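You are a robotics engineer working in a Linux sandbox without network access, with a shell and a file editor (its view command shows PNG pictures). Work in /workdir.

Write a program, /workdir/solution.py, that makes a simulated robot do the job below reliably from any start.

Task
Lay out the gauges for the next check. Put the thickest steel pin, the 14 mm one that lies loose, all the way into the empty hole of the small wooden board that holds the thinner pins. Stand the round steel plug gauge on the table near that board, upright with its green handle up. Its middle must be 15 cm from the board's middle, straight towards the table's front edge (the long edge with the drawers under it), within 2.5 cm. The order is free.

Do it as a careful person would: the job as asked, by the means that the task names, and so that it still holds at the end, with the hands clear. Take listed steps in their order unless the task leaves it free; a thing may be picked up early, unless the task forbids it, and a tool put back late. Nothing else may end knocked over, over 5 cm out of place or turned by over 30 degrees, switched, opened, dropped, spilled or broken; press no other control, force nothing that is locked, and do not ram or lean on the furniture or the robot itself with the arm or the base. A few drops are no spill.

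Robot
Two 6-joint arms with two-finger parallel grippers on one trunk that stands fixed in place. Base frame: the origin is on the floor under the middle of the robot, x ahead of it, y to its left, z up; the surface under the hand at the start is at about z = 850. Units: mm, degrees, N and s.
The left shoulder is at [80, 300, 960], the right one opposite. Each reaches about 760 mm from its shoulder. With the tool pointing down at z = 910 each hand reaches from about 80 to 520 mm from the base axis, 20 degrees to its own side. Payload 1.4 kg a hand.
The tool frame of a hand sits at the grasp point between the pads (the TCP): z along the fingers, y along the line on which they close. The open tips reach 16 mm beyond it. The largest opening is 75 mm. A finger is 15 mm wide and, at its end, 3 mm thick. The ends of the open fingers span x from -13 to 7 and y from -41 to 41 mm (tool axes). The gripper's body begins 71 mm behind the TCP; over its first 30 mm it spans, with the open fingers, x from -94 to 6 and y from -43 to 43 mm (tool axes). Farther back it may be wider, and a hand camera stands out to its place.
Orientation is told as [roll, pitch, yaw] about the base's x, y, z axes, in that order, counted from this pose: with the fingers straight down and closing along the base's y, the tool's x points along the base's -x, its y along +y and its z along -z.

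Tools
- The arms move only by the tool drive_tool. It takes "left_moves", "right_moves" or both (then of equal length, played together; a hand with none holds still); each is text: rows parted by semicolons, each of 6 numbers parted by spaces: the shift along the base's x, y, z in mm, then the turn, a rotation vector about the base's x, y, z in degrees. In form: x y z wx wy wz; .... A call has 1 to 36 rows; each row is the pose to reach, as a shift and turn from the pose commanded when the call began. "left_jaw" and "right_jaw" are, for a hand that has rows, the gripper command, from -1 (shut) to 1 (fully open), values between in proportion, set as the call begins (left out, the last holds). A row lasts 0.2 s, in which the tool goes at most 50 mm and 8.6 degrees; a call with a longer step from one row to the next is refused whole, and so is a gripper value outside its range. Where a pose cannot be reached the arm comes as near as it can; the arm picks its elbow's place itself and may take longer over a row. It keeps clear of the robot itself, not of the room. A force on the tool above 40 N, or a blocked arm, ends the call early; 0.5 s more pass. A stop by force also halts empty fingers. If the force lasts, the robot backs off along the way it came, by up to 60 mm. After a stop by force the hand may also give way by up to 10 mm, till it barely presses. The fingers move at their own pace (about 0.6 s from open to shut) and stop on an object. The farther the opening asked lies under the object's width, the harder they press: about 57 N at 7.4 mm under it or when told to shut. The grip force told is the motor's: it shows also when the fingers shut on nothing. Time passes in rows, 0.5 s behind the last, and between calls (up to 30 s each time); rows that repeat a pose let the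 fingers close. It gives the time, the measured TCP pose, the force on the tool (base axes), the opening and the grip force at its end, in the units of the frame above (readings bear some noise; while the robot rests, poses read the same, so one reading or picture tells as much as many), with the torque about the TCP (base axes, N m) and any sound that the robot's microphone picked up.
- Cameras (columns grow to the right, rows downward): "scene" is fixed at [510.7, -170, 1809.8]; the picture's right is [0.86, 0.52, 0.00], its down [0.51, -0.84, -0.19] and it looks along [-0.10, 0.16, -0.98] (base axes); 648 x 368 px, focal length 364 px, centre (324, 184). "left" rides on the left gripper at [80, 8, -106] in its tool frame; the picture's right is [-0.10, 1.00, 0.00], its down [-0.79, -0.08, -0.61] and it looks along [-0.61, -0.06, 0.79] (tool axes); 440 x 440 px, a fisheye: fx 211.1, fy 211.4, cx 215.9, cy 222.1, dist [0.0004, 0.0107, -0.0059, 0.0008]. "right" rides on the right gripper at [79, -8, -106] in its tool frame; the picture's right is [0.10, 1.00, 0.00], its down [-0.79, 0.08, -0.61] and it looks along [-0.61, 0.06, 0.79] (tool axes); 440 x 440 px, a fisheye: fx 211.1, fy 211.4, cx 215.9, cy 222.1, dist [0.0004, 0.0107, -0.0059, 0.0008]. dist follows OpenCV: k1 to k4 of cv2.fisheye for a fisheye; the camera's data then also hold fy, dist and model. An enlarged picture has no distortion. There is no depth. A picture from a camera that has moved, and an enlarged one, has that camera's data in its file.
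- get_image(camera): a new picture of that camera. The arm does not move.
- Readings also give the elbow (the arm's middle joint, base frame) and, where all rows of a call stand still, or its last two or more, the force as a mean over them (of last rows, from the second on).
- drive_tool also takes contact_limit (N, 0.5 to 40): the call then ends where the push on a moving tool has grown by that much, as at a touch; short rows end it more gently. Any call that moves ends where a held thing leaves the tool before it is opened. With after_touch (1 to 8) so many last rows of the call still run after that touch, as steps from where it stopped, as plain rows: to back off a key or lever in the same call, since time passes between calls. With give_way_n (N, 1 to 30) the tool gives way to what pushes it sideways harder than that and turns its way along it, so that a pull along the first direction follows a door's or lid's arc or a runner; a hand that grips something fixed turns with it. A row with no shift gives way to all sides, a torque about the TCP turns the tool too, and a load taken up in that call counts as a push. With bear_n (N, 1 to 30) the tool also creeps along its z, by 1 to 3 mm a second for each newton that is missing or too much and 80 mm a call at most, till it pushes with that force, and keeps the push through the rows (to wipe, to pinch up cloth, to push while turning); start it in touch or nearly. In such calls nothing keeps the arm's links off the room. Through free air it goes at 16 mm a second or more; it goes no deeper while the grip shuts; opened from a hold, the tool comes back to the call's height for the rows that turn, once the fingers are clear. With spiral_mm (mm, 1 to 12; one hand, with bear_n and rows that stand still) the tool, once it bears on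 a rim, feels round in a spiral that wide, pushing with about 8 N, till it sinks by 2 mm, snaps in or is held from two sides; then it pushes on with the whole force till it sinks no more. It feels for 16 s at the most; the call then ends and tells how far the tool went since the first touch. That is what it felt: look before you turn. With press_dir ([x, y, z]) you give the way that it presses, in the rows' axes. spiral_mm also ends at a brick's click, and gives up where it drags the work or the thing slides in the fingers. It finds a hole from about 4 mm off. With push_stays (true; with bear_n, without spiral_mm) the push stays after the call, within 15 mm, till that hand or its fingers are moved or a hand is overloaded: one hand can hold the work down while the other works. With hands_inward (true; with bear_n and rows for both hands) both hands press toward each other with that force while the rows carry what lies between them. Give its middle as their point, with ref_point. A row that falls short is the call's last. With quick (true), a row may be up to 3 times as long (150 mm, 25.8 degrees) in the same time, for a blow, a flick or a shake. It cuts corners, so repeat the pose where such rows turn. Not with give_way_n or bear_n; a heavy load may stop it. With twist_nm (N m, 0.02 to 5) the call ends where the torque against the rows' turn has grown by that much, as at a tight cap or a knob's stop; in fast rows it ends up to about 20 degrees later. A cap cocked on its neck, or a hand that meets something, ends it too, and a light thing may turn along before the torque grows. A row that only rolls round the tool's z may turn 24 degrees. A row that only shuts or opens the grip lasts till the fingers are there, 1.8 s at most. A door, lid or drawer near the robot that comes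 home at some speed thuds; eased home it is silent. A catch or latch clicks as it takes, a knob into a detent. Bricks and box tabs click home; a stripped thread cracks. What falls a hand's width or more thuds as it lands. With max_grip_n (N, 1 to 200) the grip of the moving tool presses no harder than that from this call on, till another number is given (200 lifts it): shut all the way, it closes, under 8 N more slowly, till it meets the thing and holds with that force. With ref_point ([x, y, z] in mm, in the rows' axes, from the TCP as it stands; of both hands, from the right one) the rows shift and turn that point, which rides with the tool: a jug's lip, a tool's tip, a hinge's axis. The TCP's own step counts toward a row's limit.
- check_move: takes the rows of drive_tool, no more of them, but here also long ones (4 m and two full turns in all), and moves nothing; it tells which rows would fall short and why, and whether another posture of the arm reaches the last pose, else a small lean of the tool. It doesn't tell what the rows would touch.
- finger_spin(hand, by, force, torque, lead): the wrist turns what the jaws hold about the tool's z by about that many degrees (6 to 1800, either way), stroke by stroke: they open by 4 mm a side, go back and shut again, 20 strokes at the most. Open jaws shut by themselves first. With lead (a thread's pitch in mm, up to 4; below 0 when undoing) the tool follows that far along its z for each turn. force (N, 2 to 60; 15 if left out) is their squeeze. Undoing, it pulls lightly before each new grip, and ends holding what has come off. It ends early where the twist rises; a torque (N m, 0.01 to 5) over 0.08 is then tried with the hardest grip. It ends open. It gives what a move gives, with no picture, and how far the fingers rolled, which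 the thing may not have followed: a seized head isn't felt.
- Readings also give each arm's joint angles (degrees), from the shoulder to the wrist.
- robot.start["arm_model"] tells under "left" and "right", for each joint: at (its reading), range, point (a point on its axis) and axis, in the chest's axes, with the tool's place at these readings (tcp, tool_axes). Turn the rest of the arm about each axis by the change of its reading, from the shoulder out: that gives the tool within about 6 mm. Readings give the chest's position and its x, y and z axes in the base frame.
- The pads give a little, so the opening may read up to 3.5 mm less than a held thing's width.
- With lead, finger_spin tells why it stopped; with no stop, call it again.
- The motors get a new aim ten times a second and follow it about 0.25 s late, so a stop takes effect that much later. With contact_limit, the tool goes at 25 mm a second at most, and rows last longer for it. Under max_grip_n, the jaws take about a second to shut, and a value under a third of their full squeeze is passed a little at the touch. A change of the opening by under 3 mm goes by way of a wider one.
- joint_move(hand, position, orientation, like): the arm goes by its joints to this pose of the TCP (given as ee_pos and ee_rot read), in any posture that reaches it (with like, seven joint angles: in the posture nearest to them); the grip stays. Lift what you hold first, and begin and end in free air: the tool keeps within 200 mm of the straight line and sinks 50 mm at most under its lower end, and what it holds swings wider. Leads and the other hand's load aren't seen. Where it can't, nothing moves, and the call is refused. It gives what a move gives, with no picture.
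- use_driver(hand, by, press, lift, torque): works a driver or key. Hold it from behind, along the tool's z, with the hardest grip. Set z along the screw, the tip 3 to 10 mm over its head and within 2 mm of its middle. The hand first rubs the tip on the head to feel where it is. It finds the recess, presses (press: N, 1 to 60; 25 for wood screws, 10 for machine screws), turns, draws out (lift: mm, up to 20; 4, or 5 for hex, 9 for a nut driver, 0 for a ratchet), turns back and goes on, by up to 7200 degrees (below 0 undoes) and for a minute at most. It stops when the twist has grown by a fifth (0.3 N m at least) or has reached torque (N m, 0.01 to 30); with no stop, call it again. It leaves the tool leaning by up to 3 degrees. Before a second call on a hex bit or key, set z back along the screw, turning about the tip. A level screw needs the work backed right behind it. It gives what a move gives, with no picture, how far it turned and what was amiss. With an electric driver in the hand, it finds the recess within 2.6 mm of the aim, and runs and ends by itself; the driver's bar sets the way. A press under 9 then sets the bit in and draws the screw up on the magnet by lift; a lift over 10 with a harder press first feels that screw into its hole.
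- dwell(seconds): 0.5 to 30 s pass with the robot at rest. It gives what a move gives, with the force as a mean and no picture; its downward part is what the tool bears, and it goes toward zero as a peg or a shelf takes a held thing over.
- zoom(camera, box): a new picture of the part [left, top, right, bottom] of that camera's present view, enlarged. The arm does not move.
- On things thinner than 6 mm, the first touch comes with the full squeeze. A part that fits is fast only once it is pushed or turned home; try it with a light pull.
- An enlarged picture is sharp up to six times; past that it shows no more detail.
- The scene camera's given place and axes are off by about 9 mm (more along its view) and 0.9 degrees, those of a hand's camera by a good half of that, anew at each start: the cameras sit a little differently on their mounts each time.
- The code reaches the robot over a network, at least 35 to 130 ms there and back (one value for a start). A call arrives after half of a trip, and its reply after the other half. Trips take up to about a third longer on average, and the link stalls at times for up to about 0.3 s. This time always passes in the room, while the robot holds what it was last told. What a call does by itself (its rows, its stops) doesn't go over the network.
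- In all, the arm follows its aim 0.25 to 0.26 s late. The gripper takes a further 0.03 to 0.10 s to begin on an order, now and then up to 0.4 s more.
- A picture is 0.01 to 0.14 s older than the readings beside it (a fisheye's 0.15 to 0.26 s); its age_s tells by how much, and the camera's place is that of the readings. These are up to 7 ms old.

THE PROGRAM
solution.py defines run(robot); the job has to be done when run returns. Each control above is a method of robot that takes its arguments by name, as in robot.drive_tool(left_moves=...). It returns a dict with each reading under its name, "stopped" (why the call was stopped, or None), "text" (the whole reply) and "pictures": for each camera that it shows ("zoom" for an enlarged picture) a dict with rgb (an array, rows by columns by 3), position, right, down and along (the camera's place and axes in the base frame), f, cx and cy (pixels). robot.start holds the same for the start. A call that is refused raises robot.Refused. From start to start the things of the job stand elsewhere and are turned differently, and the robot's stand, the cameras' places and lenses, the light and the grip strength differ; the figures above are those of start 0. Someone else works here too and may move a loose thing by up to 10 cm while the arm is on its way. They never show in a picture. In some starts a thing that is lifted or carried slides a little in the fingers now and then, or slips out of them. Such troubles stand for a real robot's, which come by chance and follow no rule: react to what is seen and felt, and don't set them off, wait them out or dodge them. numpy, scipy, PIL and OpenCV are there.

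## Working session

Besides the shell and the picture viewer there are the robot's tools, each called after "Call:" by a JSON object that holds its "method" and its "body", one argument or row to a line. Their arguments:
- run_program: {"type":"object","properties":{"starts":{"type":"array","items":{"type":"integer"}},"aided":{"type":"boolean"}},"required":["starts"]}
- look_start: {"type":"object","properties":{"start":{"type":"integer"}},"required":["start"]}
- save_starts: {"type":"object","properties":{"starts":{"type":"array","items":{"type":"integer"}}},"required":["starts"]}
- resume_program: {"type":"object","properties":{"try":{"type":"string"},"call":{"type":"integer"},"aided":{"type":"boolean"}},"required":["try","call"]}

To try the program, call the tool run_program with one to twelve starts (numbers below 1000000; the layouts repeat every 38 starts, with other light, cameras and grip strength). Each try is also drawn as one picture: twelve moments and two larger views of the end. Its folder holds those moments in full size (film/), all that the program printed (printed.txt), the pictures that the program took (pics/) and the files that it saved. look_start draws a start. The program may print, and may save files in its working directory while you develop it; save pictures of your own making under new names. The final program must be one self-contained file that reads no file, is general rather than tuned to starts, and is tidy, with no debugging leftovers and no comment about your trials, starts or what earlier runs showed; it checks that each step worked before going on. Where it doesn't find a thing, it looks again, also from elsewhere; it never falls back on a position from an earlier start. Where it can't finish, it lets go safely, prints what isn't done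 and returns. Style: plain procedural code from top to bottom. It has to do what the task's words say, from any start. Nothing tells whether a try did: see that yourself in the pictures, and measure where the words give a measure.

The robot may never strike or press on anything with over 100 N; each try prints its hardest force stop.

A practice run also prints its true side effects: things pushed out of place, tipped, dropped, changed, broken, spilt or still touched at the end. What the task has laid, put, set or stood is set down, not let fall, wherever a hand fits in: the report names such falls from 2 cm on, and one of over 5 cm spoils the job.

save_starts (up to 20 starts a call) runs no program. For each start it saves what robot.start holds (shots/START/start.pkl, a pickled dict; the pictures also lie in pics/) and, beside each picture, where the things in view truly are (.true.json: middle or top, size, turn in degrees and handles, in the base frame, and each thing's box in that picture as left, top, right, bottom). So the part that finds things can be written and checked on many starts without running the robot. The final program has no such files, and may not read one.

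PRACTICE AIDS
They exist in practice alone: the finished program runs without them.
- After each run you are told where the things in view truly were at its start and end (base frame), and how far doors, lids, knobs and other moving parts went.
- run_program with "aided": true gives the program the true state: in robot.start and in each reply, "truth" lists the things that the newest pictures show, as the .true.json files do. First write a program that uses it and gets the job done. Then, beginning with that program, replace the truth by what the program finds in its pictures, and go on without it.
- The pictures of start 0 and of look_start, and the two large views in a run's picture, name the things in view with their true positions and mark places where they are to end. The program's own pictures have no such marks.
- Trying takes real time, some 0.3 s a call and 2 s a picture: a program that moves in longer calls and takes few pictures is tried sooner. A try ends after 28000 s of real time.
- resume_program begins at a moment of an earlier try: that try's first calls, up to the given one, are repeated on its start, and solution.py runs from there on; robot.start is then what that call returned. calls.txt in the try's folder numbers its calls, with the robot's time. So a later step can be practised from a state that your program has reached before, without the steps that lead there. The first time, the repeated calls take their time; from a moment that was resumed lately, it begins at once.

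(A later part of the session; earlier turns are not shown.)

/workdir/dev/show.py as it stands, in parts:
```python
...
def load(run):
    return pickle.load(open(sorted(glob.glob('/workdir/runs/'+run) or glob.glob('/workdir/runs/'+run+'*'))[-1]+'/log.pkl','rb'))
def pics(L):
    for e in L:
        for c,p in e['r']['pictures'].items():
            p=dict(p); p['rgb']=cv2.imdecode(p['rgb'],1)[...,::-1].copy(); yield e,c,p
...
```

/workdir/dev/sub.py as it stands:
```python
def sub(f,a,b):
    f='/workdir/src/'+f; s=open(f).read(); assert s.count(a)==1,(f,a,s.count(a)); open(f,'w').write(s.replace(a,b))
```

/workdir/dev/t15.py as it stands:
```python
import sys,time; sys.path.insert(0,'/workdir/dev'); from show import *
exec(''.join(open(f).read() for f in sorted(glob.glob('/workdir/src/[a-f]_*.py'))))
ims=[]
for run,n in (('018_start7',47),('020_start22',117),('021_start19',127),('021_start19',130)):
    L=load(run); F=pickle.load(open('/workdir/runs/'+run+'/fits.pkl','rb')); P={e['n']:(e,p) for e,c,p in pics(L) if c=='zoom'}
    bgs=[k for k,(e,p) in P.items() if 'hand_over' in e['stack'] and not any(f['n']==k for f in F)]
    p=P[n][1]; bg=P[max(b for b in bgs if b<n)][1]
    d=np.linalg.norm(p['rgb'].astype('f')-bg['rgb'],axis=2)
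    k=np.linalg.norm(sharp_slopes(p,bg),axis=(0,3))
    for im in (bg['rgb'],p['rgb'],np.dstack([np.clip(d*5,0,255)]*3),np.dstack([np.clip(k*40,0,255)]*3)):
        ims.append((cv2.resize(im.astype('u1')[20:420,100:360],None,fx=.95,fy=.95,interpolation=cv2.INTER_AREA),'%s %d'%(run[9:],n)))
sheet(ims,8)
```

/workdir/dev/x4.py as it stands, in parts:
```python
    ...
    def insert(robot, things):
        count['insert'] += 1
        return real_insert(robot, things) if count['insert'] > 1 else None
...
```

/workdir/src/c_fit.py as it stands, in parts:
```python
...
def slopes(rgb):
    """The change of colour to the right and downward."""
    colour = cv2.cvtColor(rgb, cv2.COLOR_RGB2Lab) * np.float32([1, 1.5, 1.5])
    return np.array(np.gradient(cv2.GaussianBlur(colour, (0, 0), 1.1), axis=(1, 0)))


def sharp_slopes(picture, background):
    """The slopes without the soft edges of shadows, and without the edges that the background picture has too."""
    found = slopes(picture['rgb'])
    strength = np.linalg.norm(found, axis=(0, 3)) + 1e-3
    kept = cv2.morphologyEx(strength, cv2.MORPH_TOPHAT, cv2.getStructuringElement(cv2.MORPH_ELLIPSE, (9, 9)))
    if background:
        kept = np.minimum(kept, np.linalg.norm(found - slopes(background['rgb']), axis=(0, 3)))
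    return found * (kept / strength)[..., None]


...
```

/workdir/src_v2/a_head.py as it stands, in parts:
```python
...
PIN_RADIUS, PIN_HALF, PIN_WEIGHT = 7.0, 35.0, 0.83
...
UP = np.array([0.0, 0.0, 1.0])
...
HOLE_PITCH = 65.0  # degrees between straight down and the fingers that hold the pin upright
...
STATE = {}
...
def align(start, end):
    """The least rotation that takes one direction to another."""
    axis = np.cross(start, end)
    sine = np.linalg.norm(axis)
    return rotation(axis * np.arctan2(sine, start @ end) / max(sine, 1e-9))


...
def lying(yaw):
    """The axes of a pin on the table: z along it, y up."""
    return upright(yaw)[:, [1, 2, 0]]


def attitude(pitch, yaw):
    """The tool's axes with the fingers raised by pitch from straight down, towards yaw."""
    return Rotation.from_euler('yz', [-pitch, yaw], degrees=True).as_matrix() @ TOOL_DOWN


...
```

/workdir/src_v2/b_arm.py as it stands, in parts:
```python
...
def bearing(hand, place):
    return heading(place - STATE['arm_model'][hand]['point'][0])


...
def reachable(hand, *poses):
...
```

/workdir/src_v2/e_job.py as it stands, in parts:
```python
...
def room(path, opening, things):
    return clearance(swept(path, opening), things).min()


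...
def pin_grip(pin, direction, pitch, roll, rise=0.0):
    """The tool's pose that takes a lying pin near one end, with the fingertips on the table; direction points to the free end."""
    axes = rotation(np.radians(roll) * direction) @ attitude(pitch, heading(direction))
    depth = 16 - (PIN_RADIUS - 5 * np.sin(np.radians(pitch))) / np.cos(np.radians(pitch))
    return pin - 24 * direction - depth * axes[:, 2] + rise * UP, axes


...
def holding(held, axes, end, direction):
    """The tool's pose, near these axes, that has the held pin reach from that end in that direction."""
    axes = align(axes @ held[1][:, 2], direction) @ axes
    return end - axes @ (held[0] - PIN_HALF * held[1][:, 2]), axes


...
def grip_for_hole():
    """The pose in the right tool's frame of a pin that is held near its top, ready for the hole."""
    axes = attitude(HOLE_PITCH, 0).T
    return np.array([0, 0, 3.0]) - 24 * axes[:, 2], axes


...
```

View /workdir/pics/a.png

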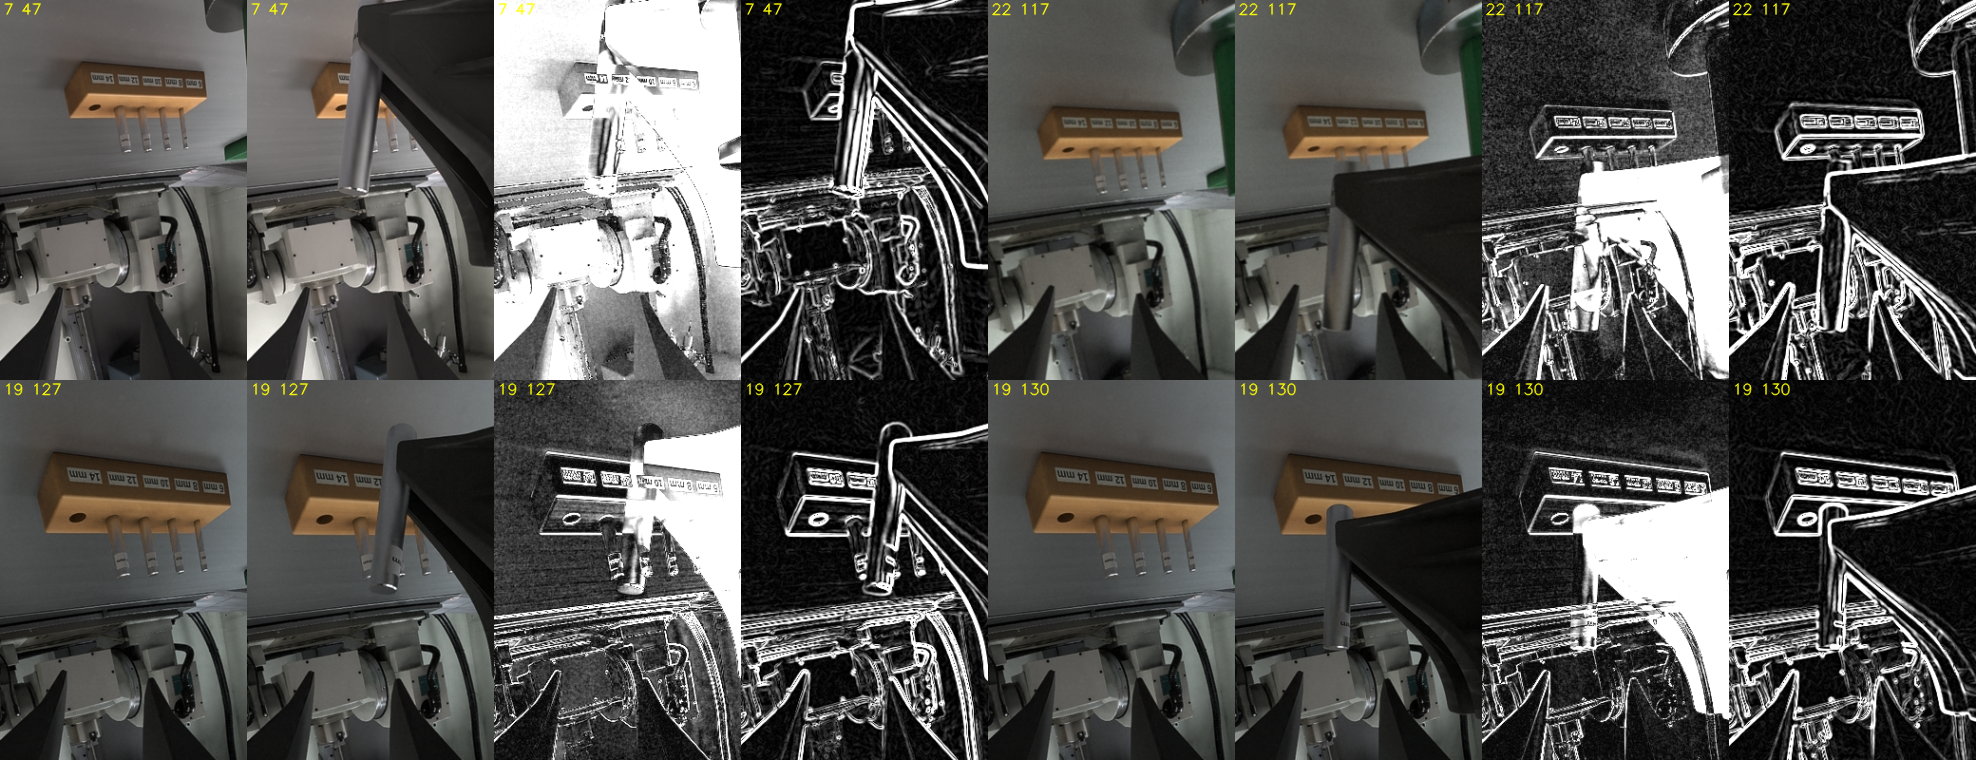

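```bash
cd /workdir; python3 - <<'EOF'
import sys; sys.path.insert(0,'dev')
from sub import sub
sub('c_fit.py','''        kept = np.minimum(kept, np.linalg.norm(found - slopes(background['rgb']), axis=(0, 3)))
''','''        gain = np.median((picture['rgb'] + 1.0) / (background['rgb'] + 1.0))
        before = slopes(cv2.resize(cv2.convertScaleAbs(background['rgb'], alpha=gain), strength.shape[::-1]))
        for shift in np.mgrid[-2:3, -2:3].reshape(2, -1).T:
            kept = np.minimum(kept, np.linalg.norm(found - np.roll(before, shift, (1, 2)), axis=(0, 3)))
''')
EOF
python3 - <<'EOF'
import sys; sys.path.insert(0,'/workdir/dev'); from show import *
import collections
for run in ('018_start7','020_start22','021_start19','016_start14','021_start20'):
    L=load(run); print(run,[(e['n'],e['kw']['box'],p['rgb'].shape[:2]) for e,c,p in pics(L) if c=='zoom' and 'hand_over' in e['stack']])
EOF
python3 dev/t15.py
```

```text
018_start7 [(44, [192, 43, 256, 279], (440, 440)), (47, [192, 43, 256, 279], (440, 440)), (50, [192, 44, 256, 280], (440, 440)), (53, [192, 44, 256, 280], (440, 440)), (56, [192, 44, 256, 280], (440, 440)), (59, [192, 44, 256, 280], (440, 440))]
020_start22 [(111, [185, 39, 248, 273], (440, 440)), (114, [185, 40, 249, 273], (440, 440)), (117, [186, 40, 249, 273], (440, 440)), (120, [186, 40, 249, 273], (440, 440)), (123, [187, 41, 250, 274], (440, 440)), (126, [187, 41, 250, 274], (440, 440)), (129, [187, 41, 250, 274], (440, 440)), (171, [184, 39, 247, 272], (440, 440)), (174, [184, 39, 247, 272], (440, 440)), (177, [183, 38, 247, 272], (440, 440)), (180, [183, 38, 246, 272], (440, 440)), (183, [183, 38, 246, 272], (440, 440)), (186, [182, 38, 246, 272], (440, 440)), (189, [182, 38, 246, 272], (440, 440))]
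021_start19 [(62, [187, 37, 250, 270], (440, 440)), (65, [187, 36, 250, 269], (440, 440)), (68, [186, 36, 250, 269], (440, 440)), (71, [186, 35, 249, 269], (440, 440)), (124, [187, 37, 250, 270], (440, 440)), (127, [187, 36, 250, 270], (440, 440)), (130, [186, 36, 250, 270], (440, 440)), (157, [187, 38, 251, 270], (440, 440)), (160, [187, 37, 250, 270], (440, 440)), (163, [187, 37, 250, 270], (440, 440)), (166, [187, 36, 250, 269], (440, 440))]
016_start14 [(47, [192, 38, 254, 267], (440, 440)), (50, [191, 37, 254, 267], (440, 440)), (53, [192, 36, 255, 267], (440, 440)), (56, [192, 36, 255, 266], (440, 440)), (59, [191, 36, 254, 266], (440, 440))]
021_start20 [(45, [189, 49, 249, 266], (440, 440)), (48, [189, 48, 248, 266], (440, 440)), (51, [189, 48, 248, 266], (440, 440)), (54, [189, 48, 248, 266], (440, 440))]
```

View /workdir/pics/a.png

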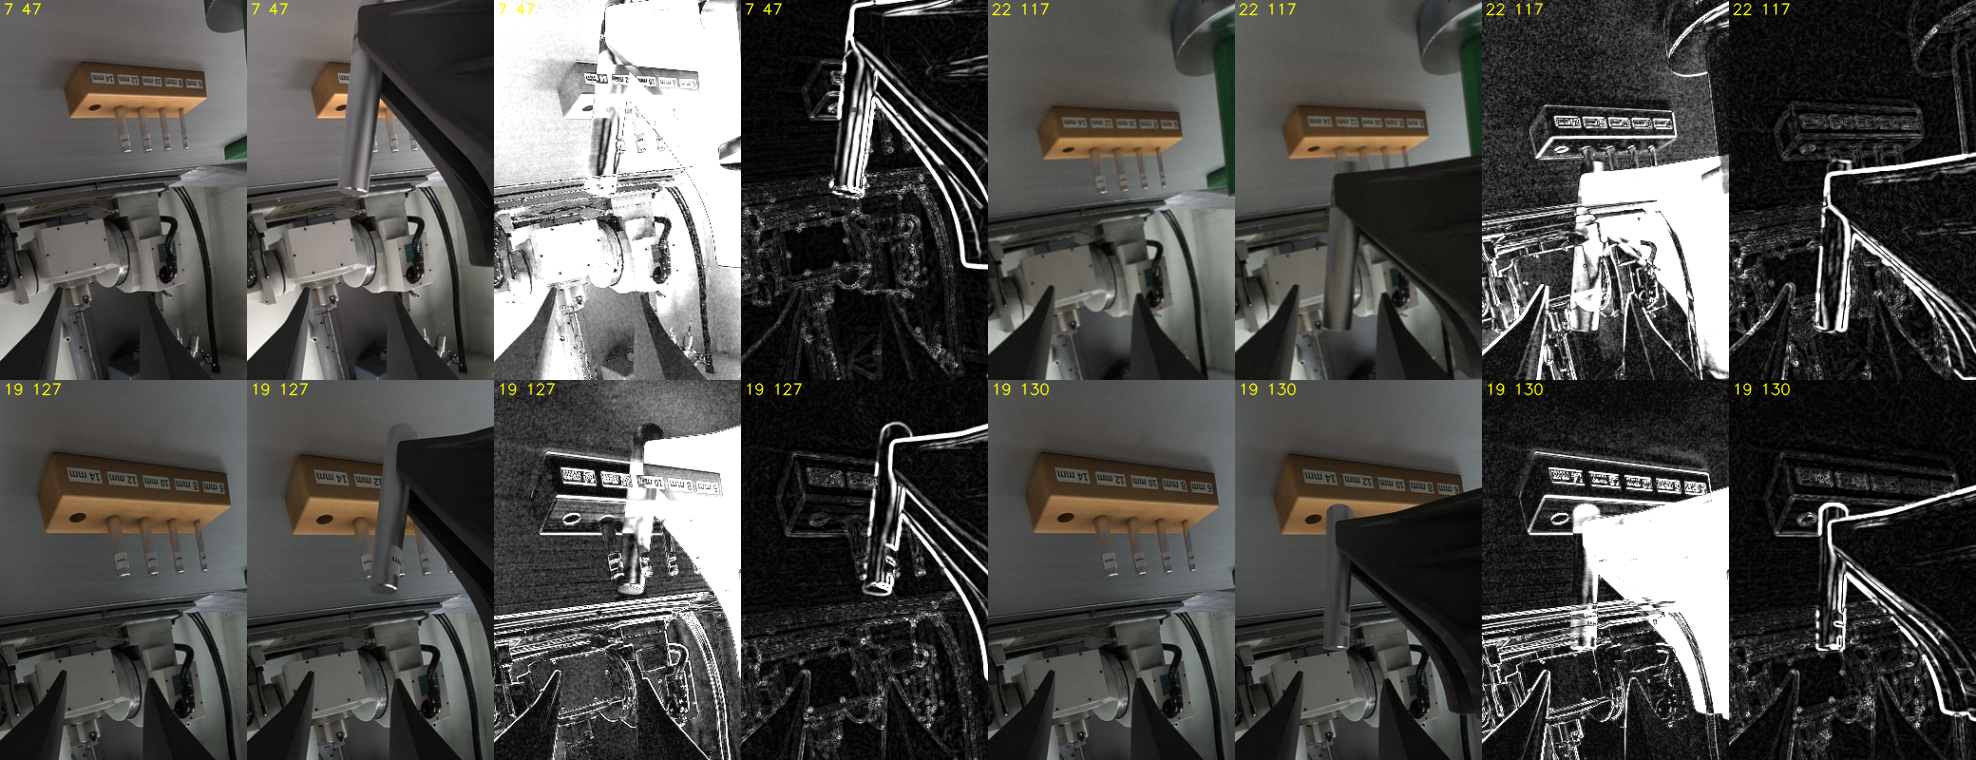

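```bash
cd /workdir; python3 - <<'EOF'
import sys; sys.path.insert(0,'dev')
from sub import sub
sub('c_fit.py',"slopes(cv2.resize(cv2.convertScaleAbs(background['rgb'], alpha=gain), strength.shape[::-1]))","slopes(cv2.convertScaleAbs(background['rgb'], alpha=gain))")
EOF
python3 dev/t13.py "016*,018*,020*,021*" "caller=='hand_over'"
```

```text
016_start0 183 right hand_over pin_top_outline 0.73 -> 0.74 [ 2.5 -0.6  0.1]
016_start11 74 right hand_over pin_top_outline 0.84 -> 0.85 [ 0.8  0.3 -3. ]
016_start14 53 right hand_over pin_top_outline 0.77 -> 0.84 [ 0.7  0.1 -3.2]
016_start3 69 right hand_over pin_top_outline 0.90 -> 0.89 [1.5 0.1 0. ]
018_start10 63 right hand_over pin_top_outline 0.85 -> 0.70 [0.6 0.1 2.1]
018_start16 68 right hand_over pin_top_outline 0.79 -> 0.66 [-0.4  0.1  2.5]
018_start8 77 right hand_over pin_top_outline 0.82 -> 0.76 [-0.6  0.1  4.1]
020_start22 114 right hand_over pin_top_outline 0.70 -> 0.73 [ 0.7 -0.3 21.2]
020_start22 117 right hand_over pin_top_outline 0.59 -> 0.62 [ 2.2 -0.1  4.8]
020_start22 123 right hand_over pin_top_outline 0.73 -> 0.60 [ 2.   0.4 -5.1]
021_start19 65 right hand_over pin_top_outline 0.60 -> 0.77 [7.2 6.6 3.3]
021_start19 127 right hand_over pin_top_outline 0.51 -> 0.79 [ 28.3 -15.8  -9.6]
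021_start19 130 right hand_over pin_top_outline 0.49 -> 0.36 [ 2.   7.7 -0.9]
021_start20 48 right hand_over pin_top_outline 0.81 -> 0.78 [ 0.1  0.1 13.2]
021_start20 51 right hand_over pin_top_outline 0.72 -> 0.69 [-0.1  0.   4.3]
021_start20 54 right hand_over pin_top_outline 0.75 -> 0.69 [-1.7  0.2  6.1]
021_start23 102 right hand_over pin_top_outline 0.84 -> 0.74 [ 0.3  0.  -0. ]
hand_overpin_top_outline 79 mean 0.81 -> 0.81, min 0.49 -> 0.36
```

View /workdir/pics/a.png

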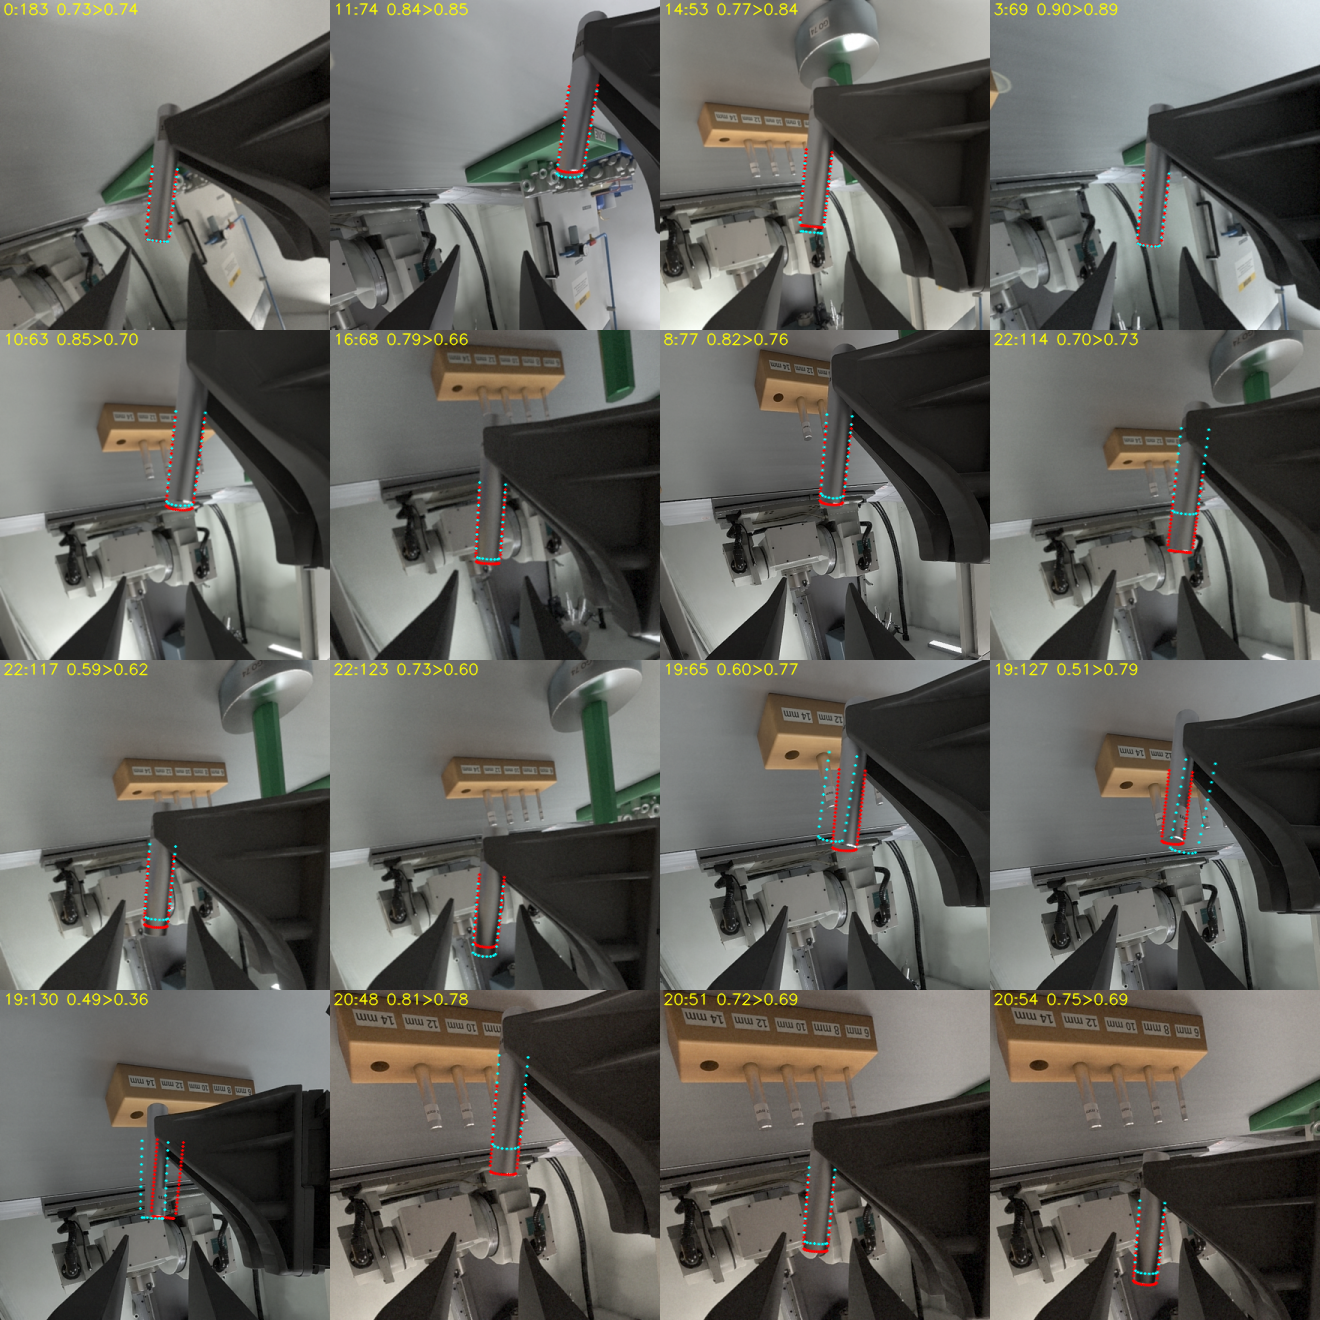

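```bash
cd /workdir; cat dev/t9.py; for r in 016_start11 016_start14 016_start3 018_start6 018_start7 018_start8 018_start10 018_start12 018_start13 018_start15 018_start16; do echo $r $(grep -m1 SURVEY runs/$r/notes.txt | cut -c17-48) $(grep -B4 -m1 "fit pin_top" runs/$r/notes.txt | grep move | cut -c1-42); done
```

```text
import pickle,json,glob,time
exec(''.join(open(f).read() for f in sorted(glob.glob('/workdir/src/[a-f]_*.py'))))
np.set_printoptions(precision=1,suppress=True,linewidth=200)
st=pickle.load(open('/workdir/shots/0/start.pkl','rb')); STATE.update(st)
for h in('left','right'): STATE[h+' error']=(np.zeros(3),np.eye(3))
q0=joints_now('left'); print(np.degrees(q0))
for p,pi,y in (((300,370,1090),35,15),((220,480,1140),40,45),((350,150,1090),28,-25),((601,450,1050),38,-4),((285,315,1115),34,10)):
    t=time.time(); q,m=inverse('left',np.array(p,float),attitude(pi,y),q0); print(p,np.degrees(q),round(m,2),round(time.time()-t,3), forward('left',q)[0])
for b in ((680,80),(580,-20),(580,80)):
  board=(np.array([*b,880.]),np.eye(3)); q=joints_now('right')
  for a in ((-70,140,8),(-40,85,8),(-80,120,8),(3,13,8),(5,0,12),(0,-6,0),(10,-6,0),(0,-22,0)):
    q,m=inverse('right',*over_hole(grip_for_hole(),board,*a),q); print(b,a,np.degrees(q),round(m,1))
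  for dx,dy in((0,0),(100,0),(70,70),(0,100),(0,-100),(70,-70),(-60,0),(50,-220),(0,-300)):
    things={'board':board,'plug':np.array([b[0]-150,b[1],850.]),'edge':np.array([b[0]-298,0,850.]),'out':np.array([-1.,0,0]),'pin':(np.array([b[0]-195+dx,b[1]+120+dy,857.]),lying(0))}
    t=time.time(); g=plan_pin_grip(things); print('   ',dx,dy,g,plug_spot(things),round(time.time()-t,1))
  for hand,held in (('right',grip_for_hole()),('left',((np.array([24*-.99,0,12.])),attitude(8,0).T@lying(0))),('right',((np.array([24*-.99,0,12.])),attitude(8,0).T@lying(0)))):
    t=time.time(); p=plan_laying(things,hand,held); print('  lay',hand,p and (p[0],p[1][:,2]),round(time.time()-t,1))
016_start11 67 move left [354.1 91.4 901.6] miss [0. 68 move left [345. 209.6 948.7] miss [-1 69 move right [ 440. 120. 1030.] miss [ 72 move left [409.7 149.2 933.6] miss [-0
016_start14 43 move left [455.3 193.6 900.5] miss [ 1 44 move left [414.5 70.9 947.9] miss [-1 45 move right [ 480. -40. 1030.] miss [ 48 move left [458.1 -4.2 929.5] miss [-0
016_start3 59 move left [433.7 211.6 897.8] miss [-0 60 move left [387.4 248.2 946.1] miss [ 0 61 move right [ 480. 160. 1030.] miss [ 64 move left [450.6 187.1 931. ] miss [-0
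018_start6 40 move left [447.6 139.7 901.6] miss [0. 41 move left [431.1 1. 947.3] miss [ 0 42 move right [ 480. -120. 1030.] miss [2 45 move left [463.3 -81.3 930.5] miss [ -
018_start7 40 move left [410. 196.8 900.6] miss [ 0 41 move left [386.8 -1.3 977.1] miss [-1 42 move right [ 440. -120. 1060.] miss [1 45 move left [423.3 -82.4 958.4] miss [ 1
018_start8 70 move left [401. 142.9 900.4] miss [ 1 71 move left [ 387.3 -2.3 1037.3] miss 72 move right [ 440. -120. 1120.] miss [- 75 move left [ 425.3 -83.3 1020.8] miss
018_start10 56 move left [367.1 245.1 901.5] miss [1. 57 move left [386.8 -1.4 977.5] miss [-0 58 move right [ 440. -120. 1060.] miss [ 61 move left [422.4 -81.3 956.3] miss [ 1
018_start12 40 move left [415.3 101.6 900.4] miss [-0 41 move left [ 439.7 181.5 1007.6] miss 42 move right [ 520. 80. 1090.] miss [1 45 move left [495.2 110.4 991.7] miss [1.
018_start13 40 move left [357.5 140.3 901.6] miss [1. 41 move left [ 340.9 -2.6 1037.4] miss 42 move right [ 400. -120. 1120.] miss [0 45 move left [ 379.9 -82. 1016.2] miss
018_start15 58 move left [409.1 150.8 900.9] miss [-0 59 move left [387. -1.8 978.4] miss [-1 60 move right [ 440. -120. 1060.] miss [2 63 move left [421.1 -83. 961.5] miss [ 0
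018_start16 58 move left [401.1 142.3 900.3] miss [-1 59 move left [ 387.2 -2.2 1008.5] miss 60 move right [ 440. -120. 1090.] miss [1 63 move left [423. -85.1 990.8] miss [ 0
```

```bash
cd /workdir; grep -l "left the tool" runs/*/notes.txt | while read f; do echo == $f; grep -B3 -A8 "left the tool" $f | grep "move\|TRUE\|left the" | cut -c1-110; done | head -90
```

```text
== runs/010_start4/notes.txt
 30    TRUE pin [436.0, 150.0, 883.0] yaw -87.0 tilt 89 
 32 STOPPED stopped in row 7 (left hand): the held thing left the tool; the commanded pose is now the measured
 36    TRUE pin [439.0, 138.0, 857.0] yaw -90.0 tilt 90 
== runs/012_start3/notes.txt
 23    TRUE plug [540.0, -9.0, 913.0] yaw 5.0 tilt 0 
 24 STOPPED stopped in row 14 (right hand): the held thing left the tool; the commanded pose is now the measur
 25    TRUE plug [507.0, 16.0, 912.0] yaw 8.0 tilt 0 
 28    TRUE plug [507.0, 16.0, 912.0] yaw 8.0 tilt 0 
== runs/012_start5/notes.txt
 44    TRUE pin [387.0, 143.0, 889.0] yaw -85.0 tilt 90 
 46 STOPPED stopped in row 13 (left hand): the held thing left the tool; the commanded pose is now the measure
 47    TRUE pin [298.0, 129.0, 857.0] yaw 77.0 tilt 90 
 51    TRUE pin [298.0, 129.0, 857.0] yaw 77.0 tilt 90 
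 55    TRUE pin [298.0, 129.0, 857.0] yaw 77.0 tilt 90 
 61    TRUE pin [300.0, 122.0, 896.0] yaw 82.0 tilt 90 
== runs/016_start3/notes.txt
 37 move left [428.4 204.9 866.5] miss [-0.3 -0.5  0.6] [ 0.  -0.1 -0.1]
 41 STOPPED stopped in row 9 (left hand): the held thing left the tool; the commanded pose is now the measured
 43 move left [ 300.  370. 1090.] miss [1.4 0.6 0.6] [-0.1 -0.2 -0.1]
 44 TRUE pin [437.0, 206.0, 857.0] yaw -90.0 tilt 90; plug [476.0, 81.0, 912.0] yaw 18.0 tilt 0
== runs/018_start15/notes.txt
 21 STOPPED stopped in row 15 (right hand): the held thing left the tool; the commanded pose is now the measur
 23 move right [ 513.  -124.2 1072.8] miss [-0.3  2.6  0.4] [-0.   0.1  0.2]
 24 move right [ 300. -370. 1090.] miss [-0.9  2.9  2.4] [-0.2 -0.5  0.5]
 25 TRUE pin [435.0, 150.0, 857.0] yaw -90.0 tilt 90; plug [549.0, -226.0, 912.0] yaw -59.0 tilt 0
== runs/018_start16/notes.txt
 21 STOPPED stopped in row 16 (right hand): the held thing left the tool; the commanded pose is now the measur
 23 move right [ 441.5   32.4 1075.9] miss [-0.   3.1 -3.6] [-0.3  0.3  0.1]
 24 move right [ 300. -370. 1090.] miss [-1.1  3.4 -2.2] [0.2 0.4 0.1]
 25 TRUE pin [435.0, 150.0, 857.0] yaw -90.0 tilt 90; plug [492.0, -54.0, 912.0] yaw 59.0 tilt 0
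== runs/018_start8/notes.txt
 33 STOPPED stopped in row 16 (right hand): the held thing left the tool; the commanded pose is now the measur
 35 move right [ 459.6   13.  1078.3] miss [ 2.   0.8 -2.7] [0. 0. 0.]
 36 move right [ 300. -370. 1090.] miss [ 1.7  3.5 -2.1] [ 0.  -0.1  0.2]
 37 TRUE pin [435.0, 150.0, 857.0] yaw -90.0 tilt 90; plug [438.0, -73.0, 912.0] yaw -84.0 tilt 0
== runs/021_start20/notes.txt
103 move left [415.5 -46.8 903.7] miss [-0.5 -2.1  3.8] [-0.3 -0.3  0.2]
104 STOPPED stopped in row 26 (left hand): the held thing left the tool; the commanded pose is now the measure
105 move left [ 300.  370. 1090.] miss [-1.2  0.9 -0.3] [ 0.1 -0.5 -0.1]
106 TRUE pin [110.0, -122.0, 53.0] yaw -34.0 tilt 90; plug [430.0, -259.0, 912.0] yaw 30.0 tilt 0
172 STOPPED stopped in row 15 (right hand): the held thing left the tool; the commanded pose is now the measur
174 move right [ 419.8 -145.8 1070.4] miss [ 1.7  0.3 -2. ] [-0.2  0.5 -0.2]
175 move right [ 300. -370. 1090.] miss [2.1 2.6 1.7] [-0.  -0.4  0.2]
176 TRUE pin [110.0, -122.0, 53.0] yaw -34.0 tilt 90; plug [434.0, -251.0, 912.0] yaw 27.0 tilt 0
== runs/021_start23/notes.txt
 40 STOPPED stopped in row 15 (right hand): the held thing left the tool; the commanded pose is now the measur
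 42 move right [ 504.7 -214.1 1018.5] miss [ 0.4  0.6 -1. ] [ 0.  -0.1  0.1]
 43 move right [ 300. -370. 1090.] miss [ 2.3 -0.7 -0.8] [ 0.  -0.1 -0.1]
 44 TRUE pin [485.0, 150.0, 857.0] yaw -90.0 tilt 90; plug [544.0, -213.0, 912.0] yaw 166.0 tilt 0
115 move left [ 300.  370. 1090.] miss [ 0.8 -0.9 -5.6] [-0.2  0.4  0.7]
117 STOPPED stopped in row 8 (right hand): the held thing left the tool; the commanded pose is now the measure
119 move right [511.6 -31.7 854.6] miss [ -0.1   0.4 -14.8] [ 0.1  0.7 -0.1]
121 move right [511.6 -31.7 936.6] miss [-0.4  1.3 22.9] [ 0.2 -1.   0.1]
123 move right [ 300. -370. 1090.] miss [ 0.5  0.5 -0.4] [0.2 0.9 0.1]
124 TRUE pin [604.0, -83.0, 857.0] yaw -118.0 tilt 90; plug [526.0, -211.0, 912.0] yaw 167.0 tilt 0
185 move right [512.2 -84.6 899.6] miss [-2.5 -1.3  3.8] [-0.   0.1  0.3]
186 STOPPED stopped in row 2 (right hand): the held thing left the tool; the commanded pose is now the measure
187 move right [481.5 -86.  855.1] miss [-9.4 -0.1 -9.3] [-0.4  2.3  0.3]
189 move right [481.5 -86.  937.1] miss [ 10.9 -10.5   7.9] [-1.2 -2.1 -1.3]
190 move right [ 300. -370. 1090.] miss [ 0.3 -3.2 -1.3] [-0.2  0.6 -0.5]
191 TRUE pin [538.0, -83.0, 857.0] yaw 117.0 tilt 90; plug [526.0, -211.0, 912.0] yaw 167.0 tilt 0
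```

```bash
cd /workdir; cat > dev/t16.py <<'EOF'
import pickle,json,glob,time
exec(''.join(open(f).read() for f in sorted(glob.glob('/workdir/src/[a-f]_*.py'))))
np.set_printoptions(precision=0,suppress=True,linewidth=200)
st=pickle.load(open('/workdir/shots/0/start.pkl','rb')); STATE.update(st)
for h in('left','right'): STATE[h+' error']=(np.zeros(3),np.eye(3))
held=(np.array([24*-.99,0,12.])),attitude(8,0).T@lying(0)
for b in ((580,-20),(580,80),(630,30),(680,-20),(680,80)):
  board=(np.array([*b,880.]),np.eye(3))
  things={'board':board,'plug':np.array([b[0]-150,b[1],850.]),'edge':np.array([b[0]-298,0,850.]),'out':np.array([-1.,0,0])}
  print(b)
  for dx in (-180,-140,-100):
    row=[]
    for dy in range(-160,201,40):
      cell='-'
      for z in range(1030,1181,30):
        for off in (90,):
          spot=np.array([b[0]+dx,b[1]+dy,z],float); yaw=bearing('right',spot); left_axes=attitude(80,yaw-off)
          direction=left_axes@held[1][:,2]; right=spot,align(UP,direction)@attitude(HOLE_PITCH,yaw)
          end=spot+right[1]@grip_for_hole()[0]-PIN_HALF*direction
          meet,wait=(holding(held,left_axes,end+rise*direction,direction) for rise in (15,-55))
          way=[(wait[0]+[0,90,0],left_axes),wait,meet]
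          why='l'*int(room(way,34,things)<=25)+'r'*int(room([right],40,things)<=25)+'L'*(not reachable('left',*way))+'R'*(not reachable('right',right,(spot+15*UP,right[1])))
          if z==1030: first=why
        if not why: cell=str(z); break
      row.append('%-4s %-4s'%(cell,first))
    print('  ',dx,'|'.join(row))
EOF
python3 dev/t16.py
```

```text
(580, -20)
   -180 1120 l   |1120 lL  |1120 lL  |1150 lL  |1180 lL  |1180 L   |1180 L   |1180 L   |-    L   |-    L   
   -140 1180 l   |1180 l   |1120 l   |1120 lL  |1120 lL  |1150 lL  |1150 L   |1150 L   |-    L   |-    L   
   -100 1180 l   |1180 l   |1120 l   |1120 l   |1120 l   |1060 L   |1090 rL  |1090 L   |1120 L   |-    L   
(580, 80)
   -180 1150 L   |1150 lL  |1180 lL  |1180 lL  |1180 lL  |1180 L   |-    L   |-    L   |-    L   |-    L   
   -140 1120 lL  |1120 lL  |1150 lL  |1150 lL  |1150 lL  |1150 lL  |-    L   |-    L   |-    L   |-    LR  
   -100 1180 l   |1180 l   |1150 lL  |1120 lL  |1120 lL  |1120 L   |-    rL  |-    rL  |-    LR  |-    LR  
(630, 30)
   -180 1120 l   |1120 l   |1120 lL  |1120 lL  |1150 lL  |1150 L   |1150 L   |-    L   |-    L   |-    L   
   -140 1180 l   |1180 l   |1120 l   |1120 l   |1120 lL  |1060 lL  |1090 L   |-    L   |-    L   |-    LR  
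   -100 1180 l   |1180 l   |1120 l   |1120 l   |1120 l   |1030     |1060 r   |1030     |-    R   |-    R   
(680, -20)
   -180 1120 l   |1120 l   |1120 l   |1120 l   |1090 l   |1030     |1030     |1060 L   |1090 L   |-    L   
   -140 -    l   |1180 l   |1120 l   |1120 l   |1120 l   |1060 l   |1030     |1030     |1030     |-    R   
   -100 -    l   |-    l   |1120 l   |1120 l   |1120 l   |1030     |1060 r   |1030     |-    R   |-    R   
(680, 80)
   -180 1120 l   |1120 l   |1120 l   |1120 l   |1090 l   |1060 L   |1090 L   |-    L   |-    LR  |-    LR  
   -140 1180 l   |1150 l   |1120 l   |1120 l   |1120 l   |1060 l   |1030     |-    R   |-    R   |-    R   
   -100 1180 l   |-    l   |-    l   |-    l   |-    l   |1030     |-    rR  |-    R   |-    R   |-    R   
```

```bash
cd /workdir; sed -i 's/(wait\[0\]+\[0,90,0\],left_axes)/(wait[0]-45*left_axes[:,2],left_axes)/; s/for off in (90,)/for off in (int(sys.argv[1]),)/; s/^import pickle/import sys,pickle/; s/(580,80),(630,30),(680,-20),(680,80)/(580,80),(680,-20),(680,80)/' dev/t16.py; python3 dev/t16.py 90 > /tmp/a.txt & python3 dev/t16.py 75 > /tmp/b.txt; wait; cat /tmp/a.txt /tmp/b.txt;  python3 dev/t16.py 60; python3 -c "
import pickle; print(pickle.load(open('/workdir/shots/0/start.pkl','rb'))['arm_model']['left']['range'])"
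```

```text
(580, -20)
   -180 1090 l   |1120 l   |1090 lL  |1150 lL  |1180 lL  |1180 L   |1180 L   |-    L   |-    L   |-    L   
   -140 1180 l   |1180 l   |1120 l   |1120 lL  |1120 lL  |1150 lL  |1180 L   |1180 L   |-    L   |-    L   
   -100 1180 l   |1180 l   |1120 l   |1120 l   |1120 lL  |1090 L   |1120 rL  |1150 L   |-    L   |-    L   
(580, 80)
   -180 1120 L   |1150 L   |1180 L   |1180 lL  |-    lL  |-    L   |-    L   |-    L   |-    L   |-    L   
   -140 1090 lL  |1120 lL  |1150 lL  |1150 lL  |1180 lL  |-    lL  |-    L   |-    L   |-    L   |-    LR  
   -100 1180 l   |1180 l   |1150 lL  |1120 lL  |1120 lL  |1150 L   |-    rL  |-    rL  |-    LR  |-    LR  
(680, -20)
   -180 1090 l   |1120 l   |1120 l   |1120 l   |1090 l   |1060 L   |1090 L   |1120 L   |-    L   |-    L   
   -140 -    l   |1180 l   |1120 l   |1120 l   |1120 l   |1060 l   |1030     |1030     |1030     |-    R   
   -100 -    l   |-    l   |1120 l   |1120 l   |1120 l   |1030     |1060 r   |1030     |-    R   |-    R   
(680, 80)
   -180 1030     |1030     |1060 l   |1120 lL  |1090 lL  |1120 L   |-    L   |-    L   |-    LR  |-    LR  
   -140 1180 l   |1150 l   |1120 l   |1120 l   |1120 l   |1060 l   |1030     |-    R   |-    R   |-    R   
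   -100 1180 l   |-    l   |-    l   |-    l   |-    l   |1030     |-    rR  |-    R   |-    R   |-    R   
(580, -20)
   -180 1030     |1060 L   |1120 L   |1150 lL  |1180 lL  |1180 L   |-    L   |-    L   |-    L   |-    L   
   -140 1090 l   |1120 l   |1120 lL  |1120 lL  |1150 lL  |1180 lL  |1180 L   |-    L   |-    L   |-    L   
   -100 1180 l   |1180 l   |1120 l   |1120 lL  |1120 lL  |1120 L   |1150 L   |-    L   |-    L   |-    L   
(580, 80)
   -180 1120 L   |1150 L   |1180 L   |1180 lL  |-    lL  |-    L   |-    L   |-    L   |-    L   |-    LR  
   -140 1090 L   |1120 L   |1150 lL  |1180 lL  |-    lL  |-    lL  |-    L   |-    L   |-    LR  |-    LR  
   -100 1090 l   |1180 lL  |1120 lL  |1150 lL  |1150 lL  |-    L   |-    rL  |-    rL  |-    LR  |-    LR  
(680, -20)
   -180 1030     |1030     |1030     |1120 l   |1090 lL  |1120 L   |-    L   |-    L   |-    L   |-    L   
   -140 1120 l   |1120 l   |1120 l   |1120 l   |1120 l   |1060 l   |1060 L   |-    L   |-    L   |-    LR  
   -100 -    l   |-    l   |1150 l   |1120 l   |1120 l   |1030     |1030     |-    R   |-    R   |-    R   
(680, 80)
   -180 1030     |1030     |1090 L   |1120 lL  |-    lL  |-    L   |-    L   |-    LR  |-    LR  |-    LR  
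   -140 1030     |1120 l   |1120 l   |1120 lL  |-    lL  |-    lL  |-    LR  |-    LR  |-    LR  |-    LR  
   -100 -    l   |-    l   |-    l   |-    l   |-    l   |-    R   |-    R   |-    R   |-    R   |-    R   
(580, -20)
   -180 1030     |1030     |1060 L   |1120 lL  |1120 lL  |1150 L   |1180 L   |-    L   |-    L   |-    L   
   -140 1030     |1030     |1120 l   |1120 lL  |1120 lL  |1150 lL  |-    L   |-    L   |-    L   |-    L   
   -100 1090 l   |1120 l   |1120 l   |1120 l   |1120 lL  |1120 lL  |-    L   |-    L   |-    L   |-    LR  
(580, 80)
   -180 1090 L   |1120 L   |1150 L   |1180 lL  |-    lL  |-    L   |-    L   |-    L   |-    LR  |-    LR  
   -140 1060 L   |1120 L   |1150 L   |1150 lL  |-    lL  |-    lL  |-    L   |-    L   |-    LR  |-    LR  
   -100 1030     |1120 lL  |1120 lL  |-    lL  |-    lL  |-    lL  |-    L   |-    rLR |-    LR  |-    LR  
(680, -20)
   -180 1030     |1030     |1030     |1090 l   |1060 lL  |1120 L   |-    L   |-    L   |-    L   |-    LR  
   -140 1030     |1030     |1120 l   |1120 l   |1120 l   |1090 l   |-    L   |-    L   |-    LR  |-    LR  
   -100 1090 l   |-    l   |1120 l   |-    l   |-    l   |1030     |1030     |-    R   |-    LR  |-    LR  
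(680, 80)
   -180 1030     |1030     |1090 L   |1120 lL  |-    lL  |-    L   |-    LR  |-    LR  |-    LR  |-    LR  
   -140 1030     |1030     |1060 l   |-    lL  |-    lL  |-    lLR |-    LR  |-    LR  |-    LR  |-    LR  
   -100 1030     |-    l   |-    l   |-    l   |-    lR  |-    lLR |-    LR  |-    LR  |-    LR  |-    LR  
[[-148.0, 173.0], [-88.0, 118.0], [0.0, 0.0], [2.0, 175.0], [-88.0, 88.0], [2.0, 178.0], [-118.0, 118.0]]
```

```bash
cd /workdir; python3 dev/t16.py 105 > /tmp/a.txt & python3 dev/t16.py 120 > /tmp/b.txt; wait; cat /tmp/a.txt /tmp/b.txt
```

```text
(580, -20)
   -180 1180 lR  |1150 l   |1120 l   |1120 lL  |1120 lL  |1150 L   |1180 L   |1180 L   |1180 L   |1180 L   
   -140 1180 l   |1180 l   |1120 l   |1120 l   |1120 lL  |1090 L   |1120 L   |1120 L   |1120 L   |1120 L   
   -100 -    l   |1180 l   |1120 l   |1120 l   |1120 l   |1030     |1090 r   |1030     |1060 L   |1030     
(580, 80)
   -180 1090 lL  |1120 lL  |1150 lL  |1150 lL  |1180 lL  |1180 L   |1180 L   |-    L   |-    L   |-    L   
   -140 1180 l   |1180 l   |1120 lL  |1120 lL  |1120 lL  |1120 lL  |1120 L   |1120 L   |1090 L   |-    L   
   -100 1180 l   |1180 l   |1120 l   |1120 l   |1120 l   |1060 L   |1090 rL  |1090 r   |1030     |-    R   
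(680, -20)
   -180 -    l   |1180 l   |1120 l   |1120 l   |1120 l   |1030     |1030     |1030     |1030     |1030     
   -140 -    l   |-    l   |1120 l   |1120 l   |1120 l   |1030     |1030     |1030     |1030     |1030     
   -100 -    lL  |-    lL  |-    l   |1120 l   |1120 l   |1030     |1060 r   |1030     |1030     |-    R   
(680, 80)
   -180 1090 l   |1120 l   |1120 l   |1120 l   |1120 l   |1030     |1030     |1030     |-    R   |-    R   
   -140 1180 l   |1180 l   |1120 l   |1120 l   |1120 l   |1030     |1030     |1030     |-    R   |-    R   
   -100 -    l   |-    l   |1120 l   |1120 l   |-    l   |1030     |-    rR  |-    R   |-    R   |-    R   
(580, -20)
   -180 1180 lR  |1180 lR  |1120 l   |1120 l   |1120 l   |1060 L   |1090 L   |1090 L   |1090 L   |1090 L   
   -140 -    l   |1180 l   |1120 l   |1120 l   |1120 l   |1030     |1030     |1030     |1030     |1030     
   -100 -    l   |1120 l   |1120 l   |1120 l   |1090 l   |1030     |1090 r   |1030     |1030     |1030     
(580, 80)
   -180 1180 l   |1180 l   |1120 lL  |1120 lL  |1120 lL  |1090 L   |1090 L   |1060 L   |-    L   |-    L   
   -140 1180 l   |1180 l   |1120 l   |1120 l   |1120 l   |1030     |1030     |1030     |-    L   |-    L   
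   -100 1090 l   |1180 l   |1120 l   |1120 l   |1120 l   |1030     |1090 r   |1090 r   |1030     |-    LR  
(680, -20)
   -180 -    lL  |-    l   |1120 l   |1120 l   |1120 l   |1030     |1030     |1030     |1030     |1030     
   -140 -    lL  |-    lL  |-    l   |1120 l   |1120 l   |1030     |1030     |1030     |1030     |1030     
   -100 -    lL  |-    lL  |-    lL  |-    lL  |1060 l   |1030     |1060 r   |1030     |1030     |1030     
(680, 80)
   -180 1180 l   |1180 l   |1120 l   |1120 l   |1120 l   |1030     |1030     |1030     |1030     |-    LR  
   -140 -    l   |-    l   |1120 l   |1120 l   |1120 l   |1030     |1030     |1030     |-    LR  |-    LR  
   -100 -    lL  |-    l   |-    l   |1120 l   |1090 l   |1030     |-    r   |-    LR  |-    LR  |-    LR  
```

```bash
cd /workdir; cat > dev/t17.py <<'EOF'
import sys,pickle,json,glob,time
exec(''.join(open(f).read() for f in sorted(glob.glob('/workdir/src/[a-f]_*.py'))))
from scipy.spatial import cKDTree
np.set_printoptions(precision=1,suppress=True,linewidth=200)
def dense(opening):
    f=[(x, side*(opening/2+y),16-back) for side in (-1,1) for back in np.arange(0,76,1.5) for x in np.linspace(6,-5-0.84*back,25) for y in (0,2+back**2/220)]
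    return np.vstack([f,np.mgrid[-94:6:21j,-43:43:18j,-190:-71:25j].reshape(3,-1).T,np.mgrid[25:95:14j,-23:23:9j,-121:-91:6j].reshape(3,-1).T])
for pitch in (8,22,38):
  pin=np.array([500,100,857.]); P,A=pin_grip(pin,np.array([1.,0,0]),pitch,0); held=((pin-P)@A,A.T@lying(0))
  for off in (90,105,120):
    spot=np.array([480,100,1030.]); yaw=45; left_axes=attitude(80,yaw-off)
    direction=left_axes@held[1][:,2]; right=spot,align(UP,direction)@attitude(HOLE_PITCH,yaw)
    end=spot+right[1]@grip_for_hole()[0]-PIN_HALF*direction
    out=[]
    for lo,ro in ((13,40),(13,13),(34,13)):
        meet=holding(held,left_axes,end,direction)
        out.append(cKDTree(right[0]+dense(ro)@right[1].T).query(meet[0]+dense(lo)@meet[1].T)[0].min())
    print(pitch,off,direction*100,np.array(out),meet[0])
EOF
python3 dev/t17.py
```

```text
8 90 [ 21.9 -21.9  95.1] [12.2 19.1 20.5] [464.4 119.4 984.8]
8 105 [ 15.5 -26.8  95.1] [11.4 17.9 20.6] [469.6 123.3 985. ]
8 120 [  8.  -29.8  95.1] [11.5 17.4 21.7] [475.5 125.7 985.2]
22 90 [ 37.5 -37.5  84.8] [21.2 25.3 26.4] [456.2 127.7 990. ]
22 105 [ 26.5 -45.9  84.8] [20.8 24.6 26.7] [463.8 133.4 990.4]
22 120 [ 13.7 -51.2  84.8] [20.8 24.3 27.5] [472.6 136.9 990.8]
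38 90 [ 52.5 -52.5  66.9] [29.2 29.7 30.7] [448.4 135.5 998.9]
38 105 [ 37.2 -64.4  66.9] [29.4 29.7 30.9] [458.3 142.8 999.5]
38 120 [ 19.2 -71.8  66.9] [29.4 29.7 30.5] [ 469.8  147.3 1000. ]
```

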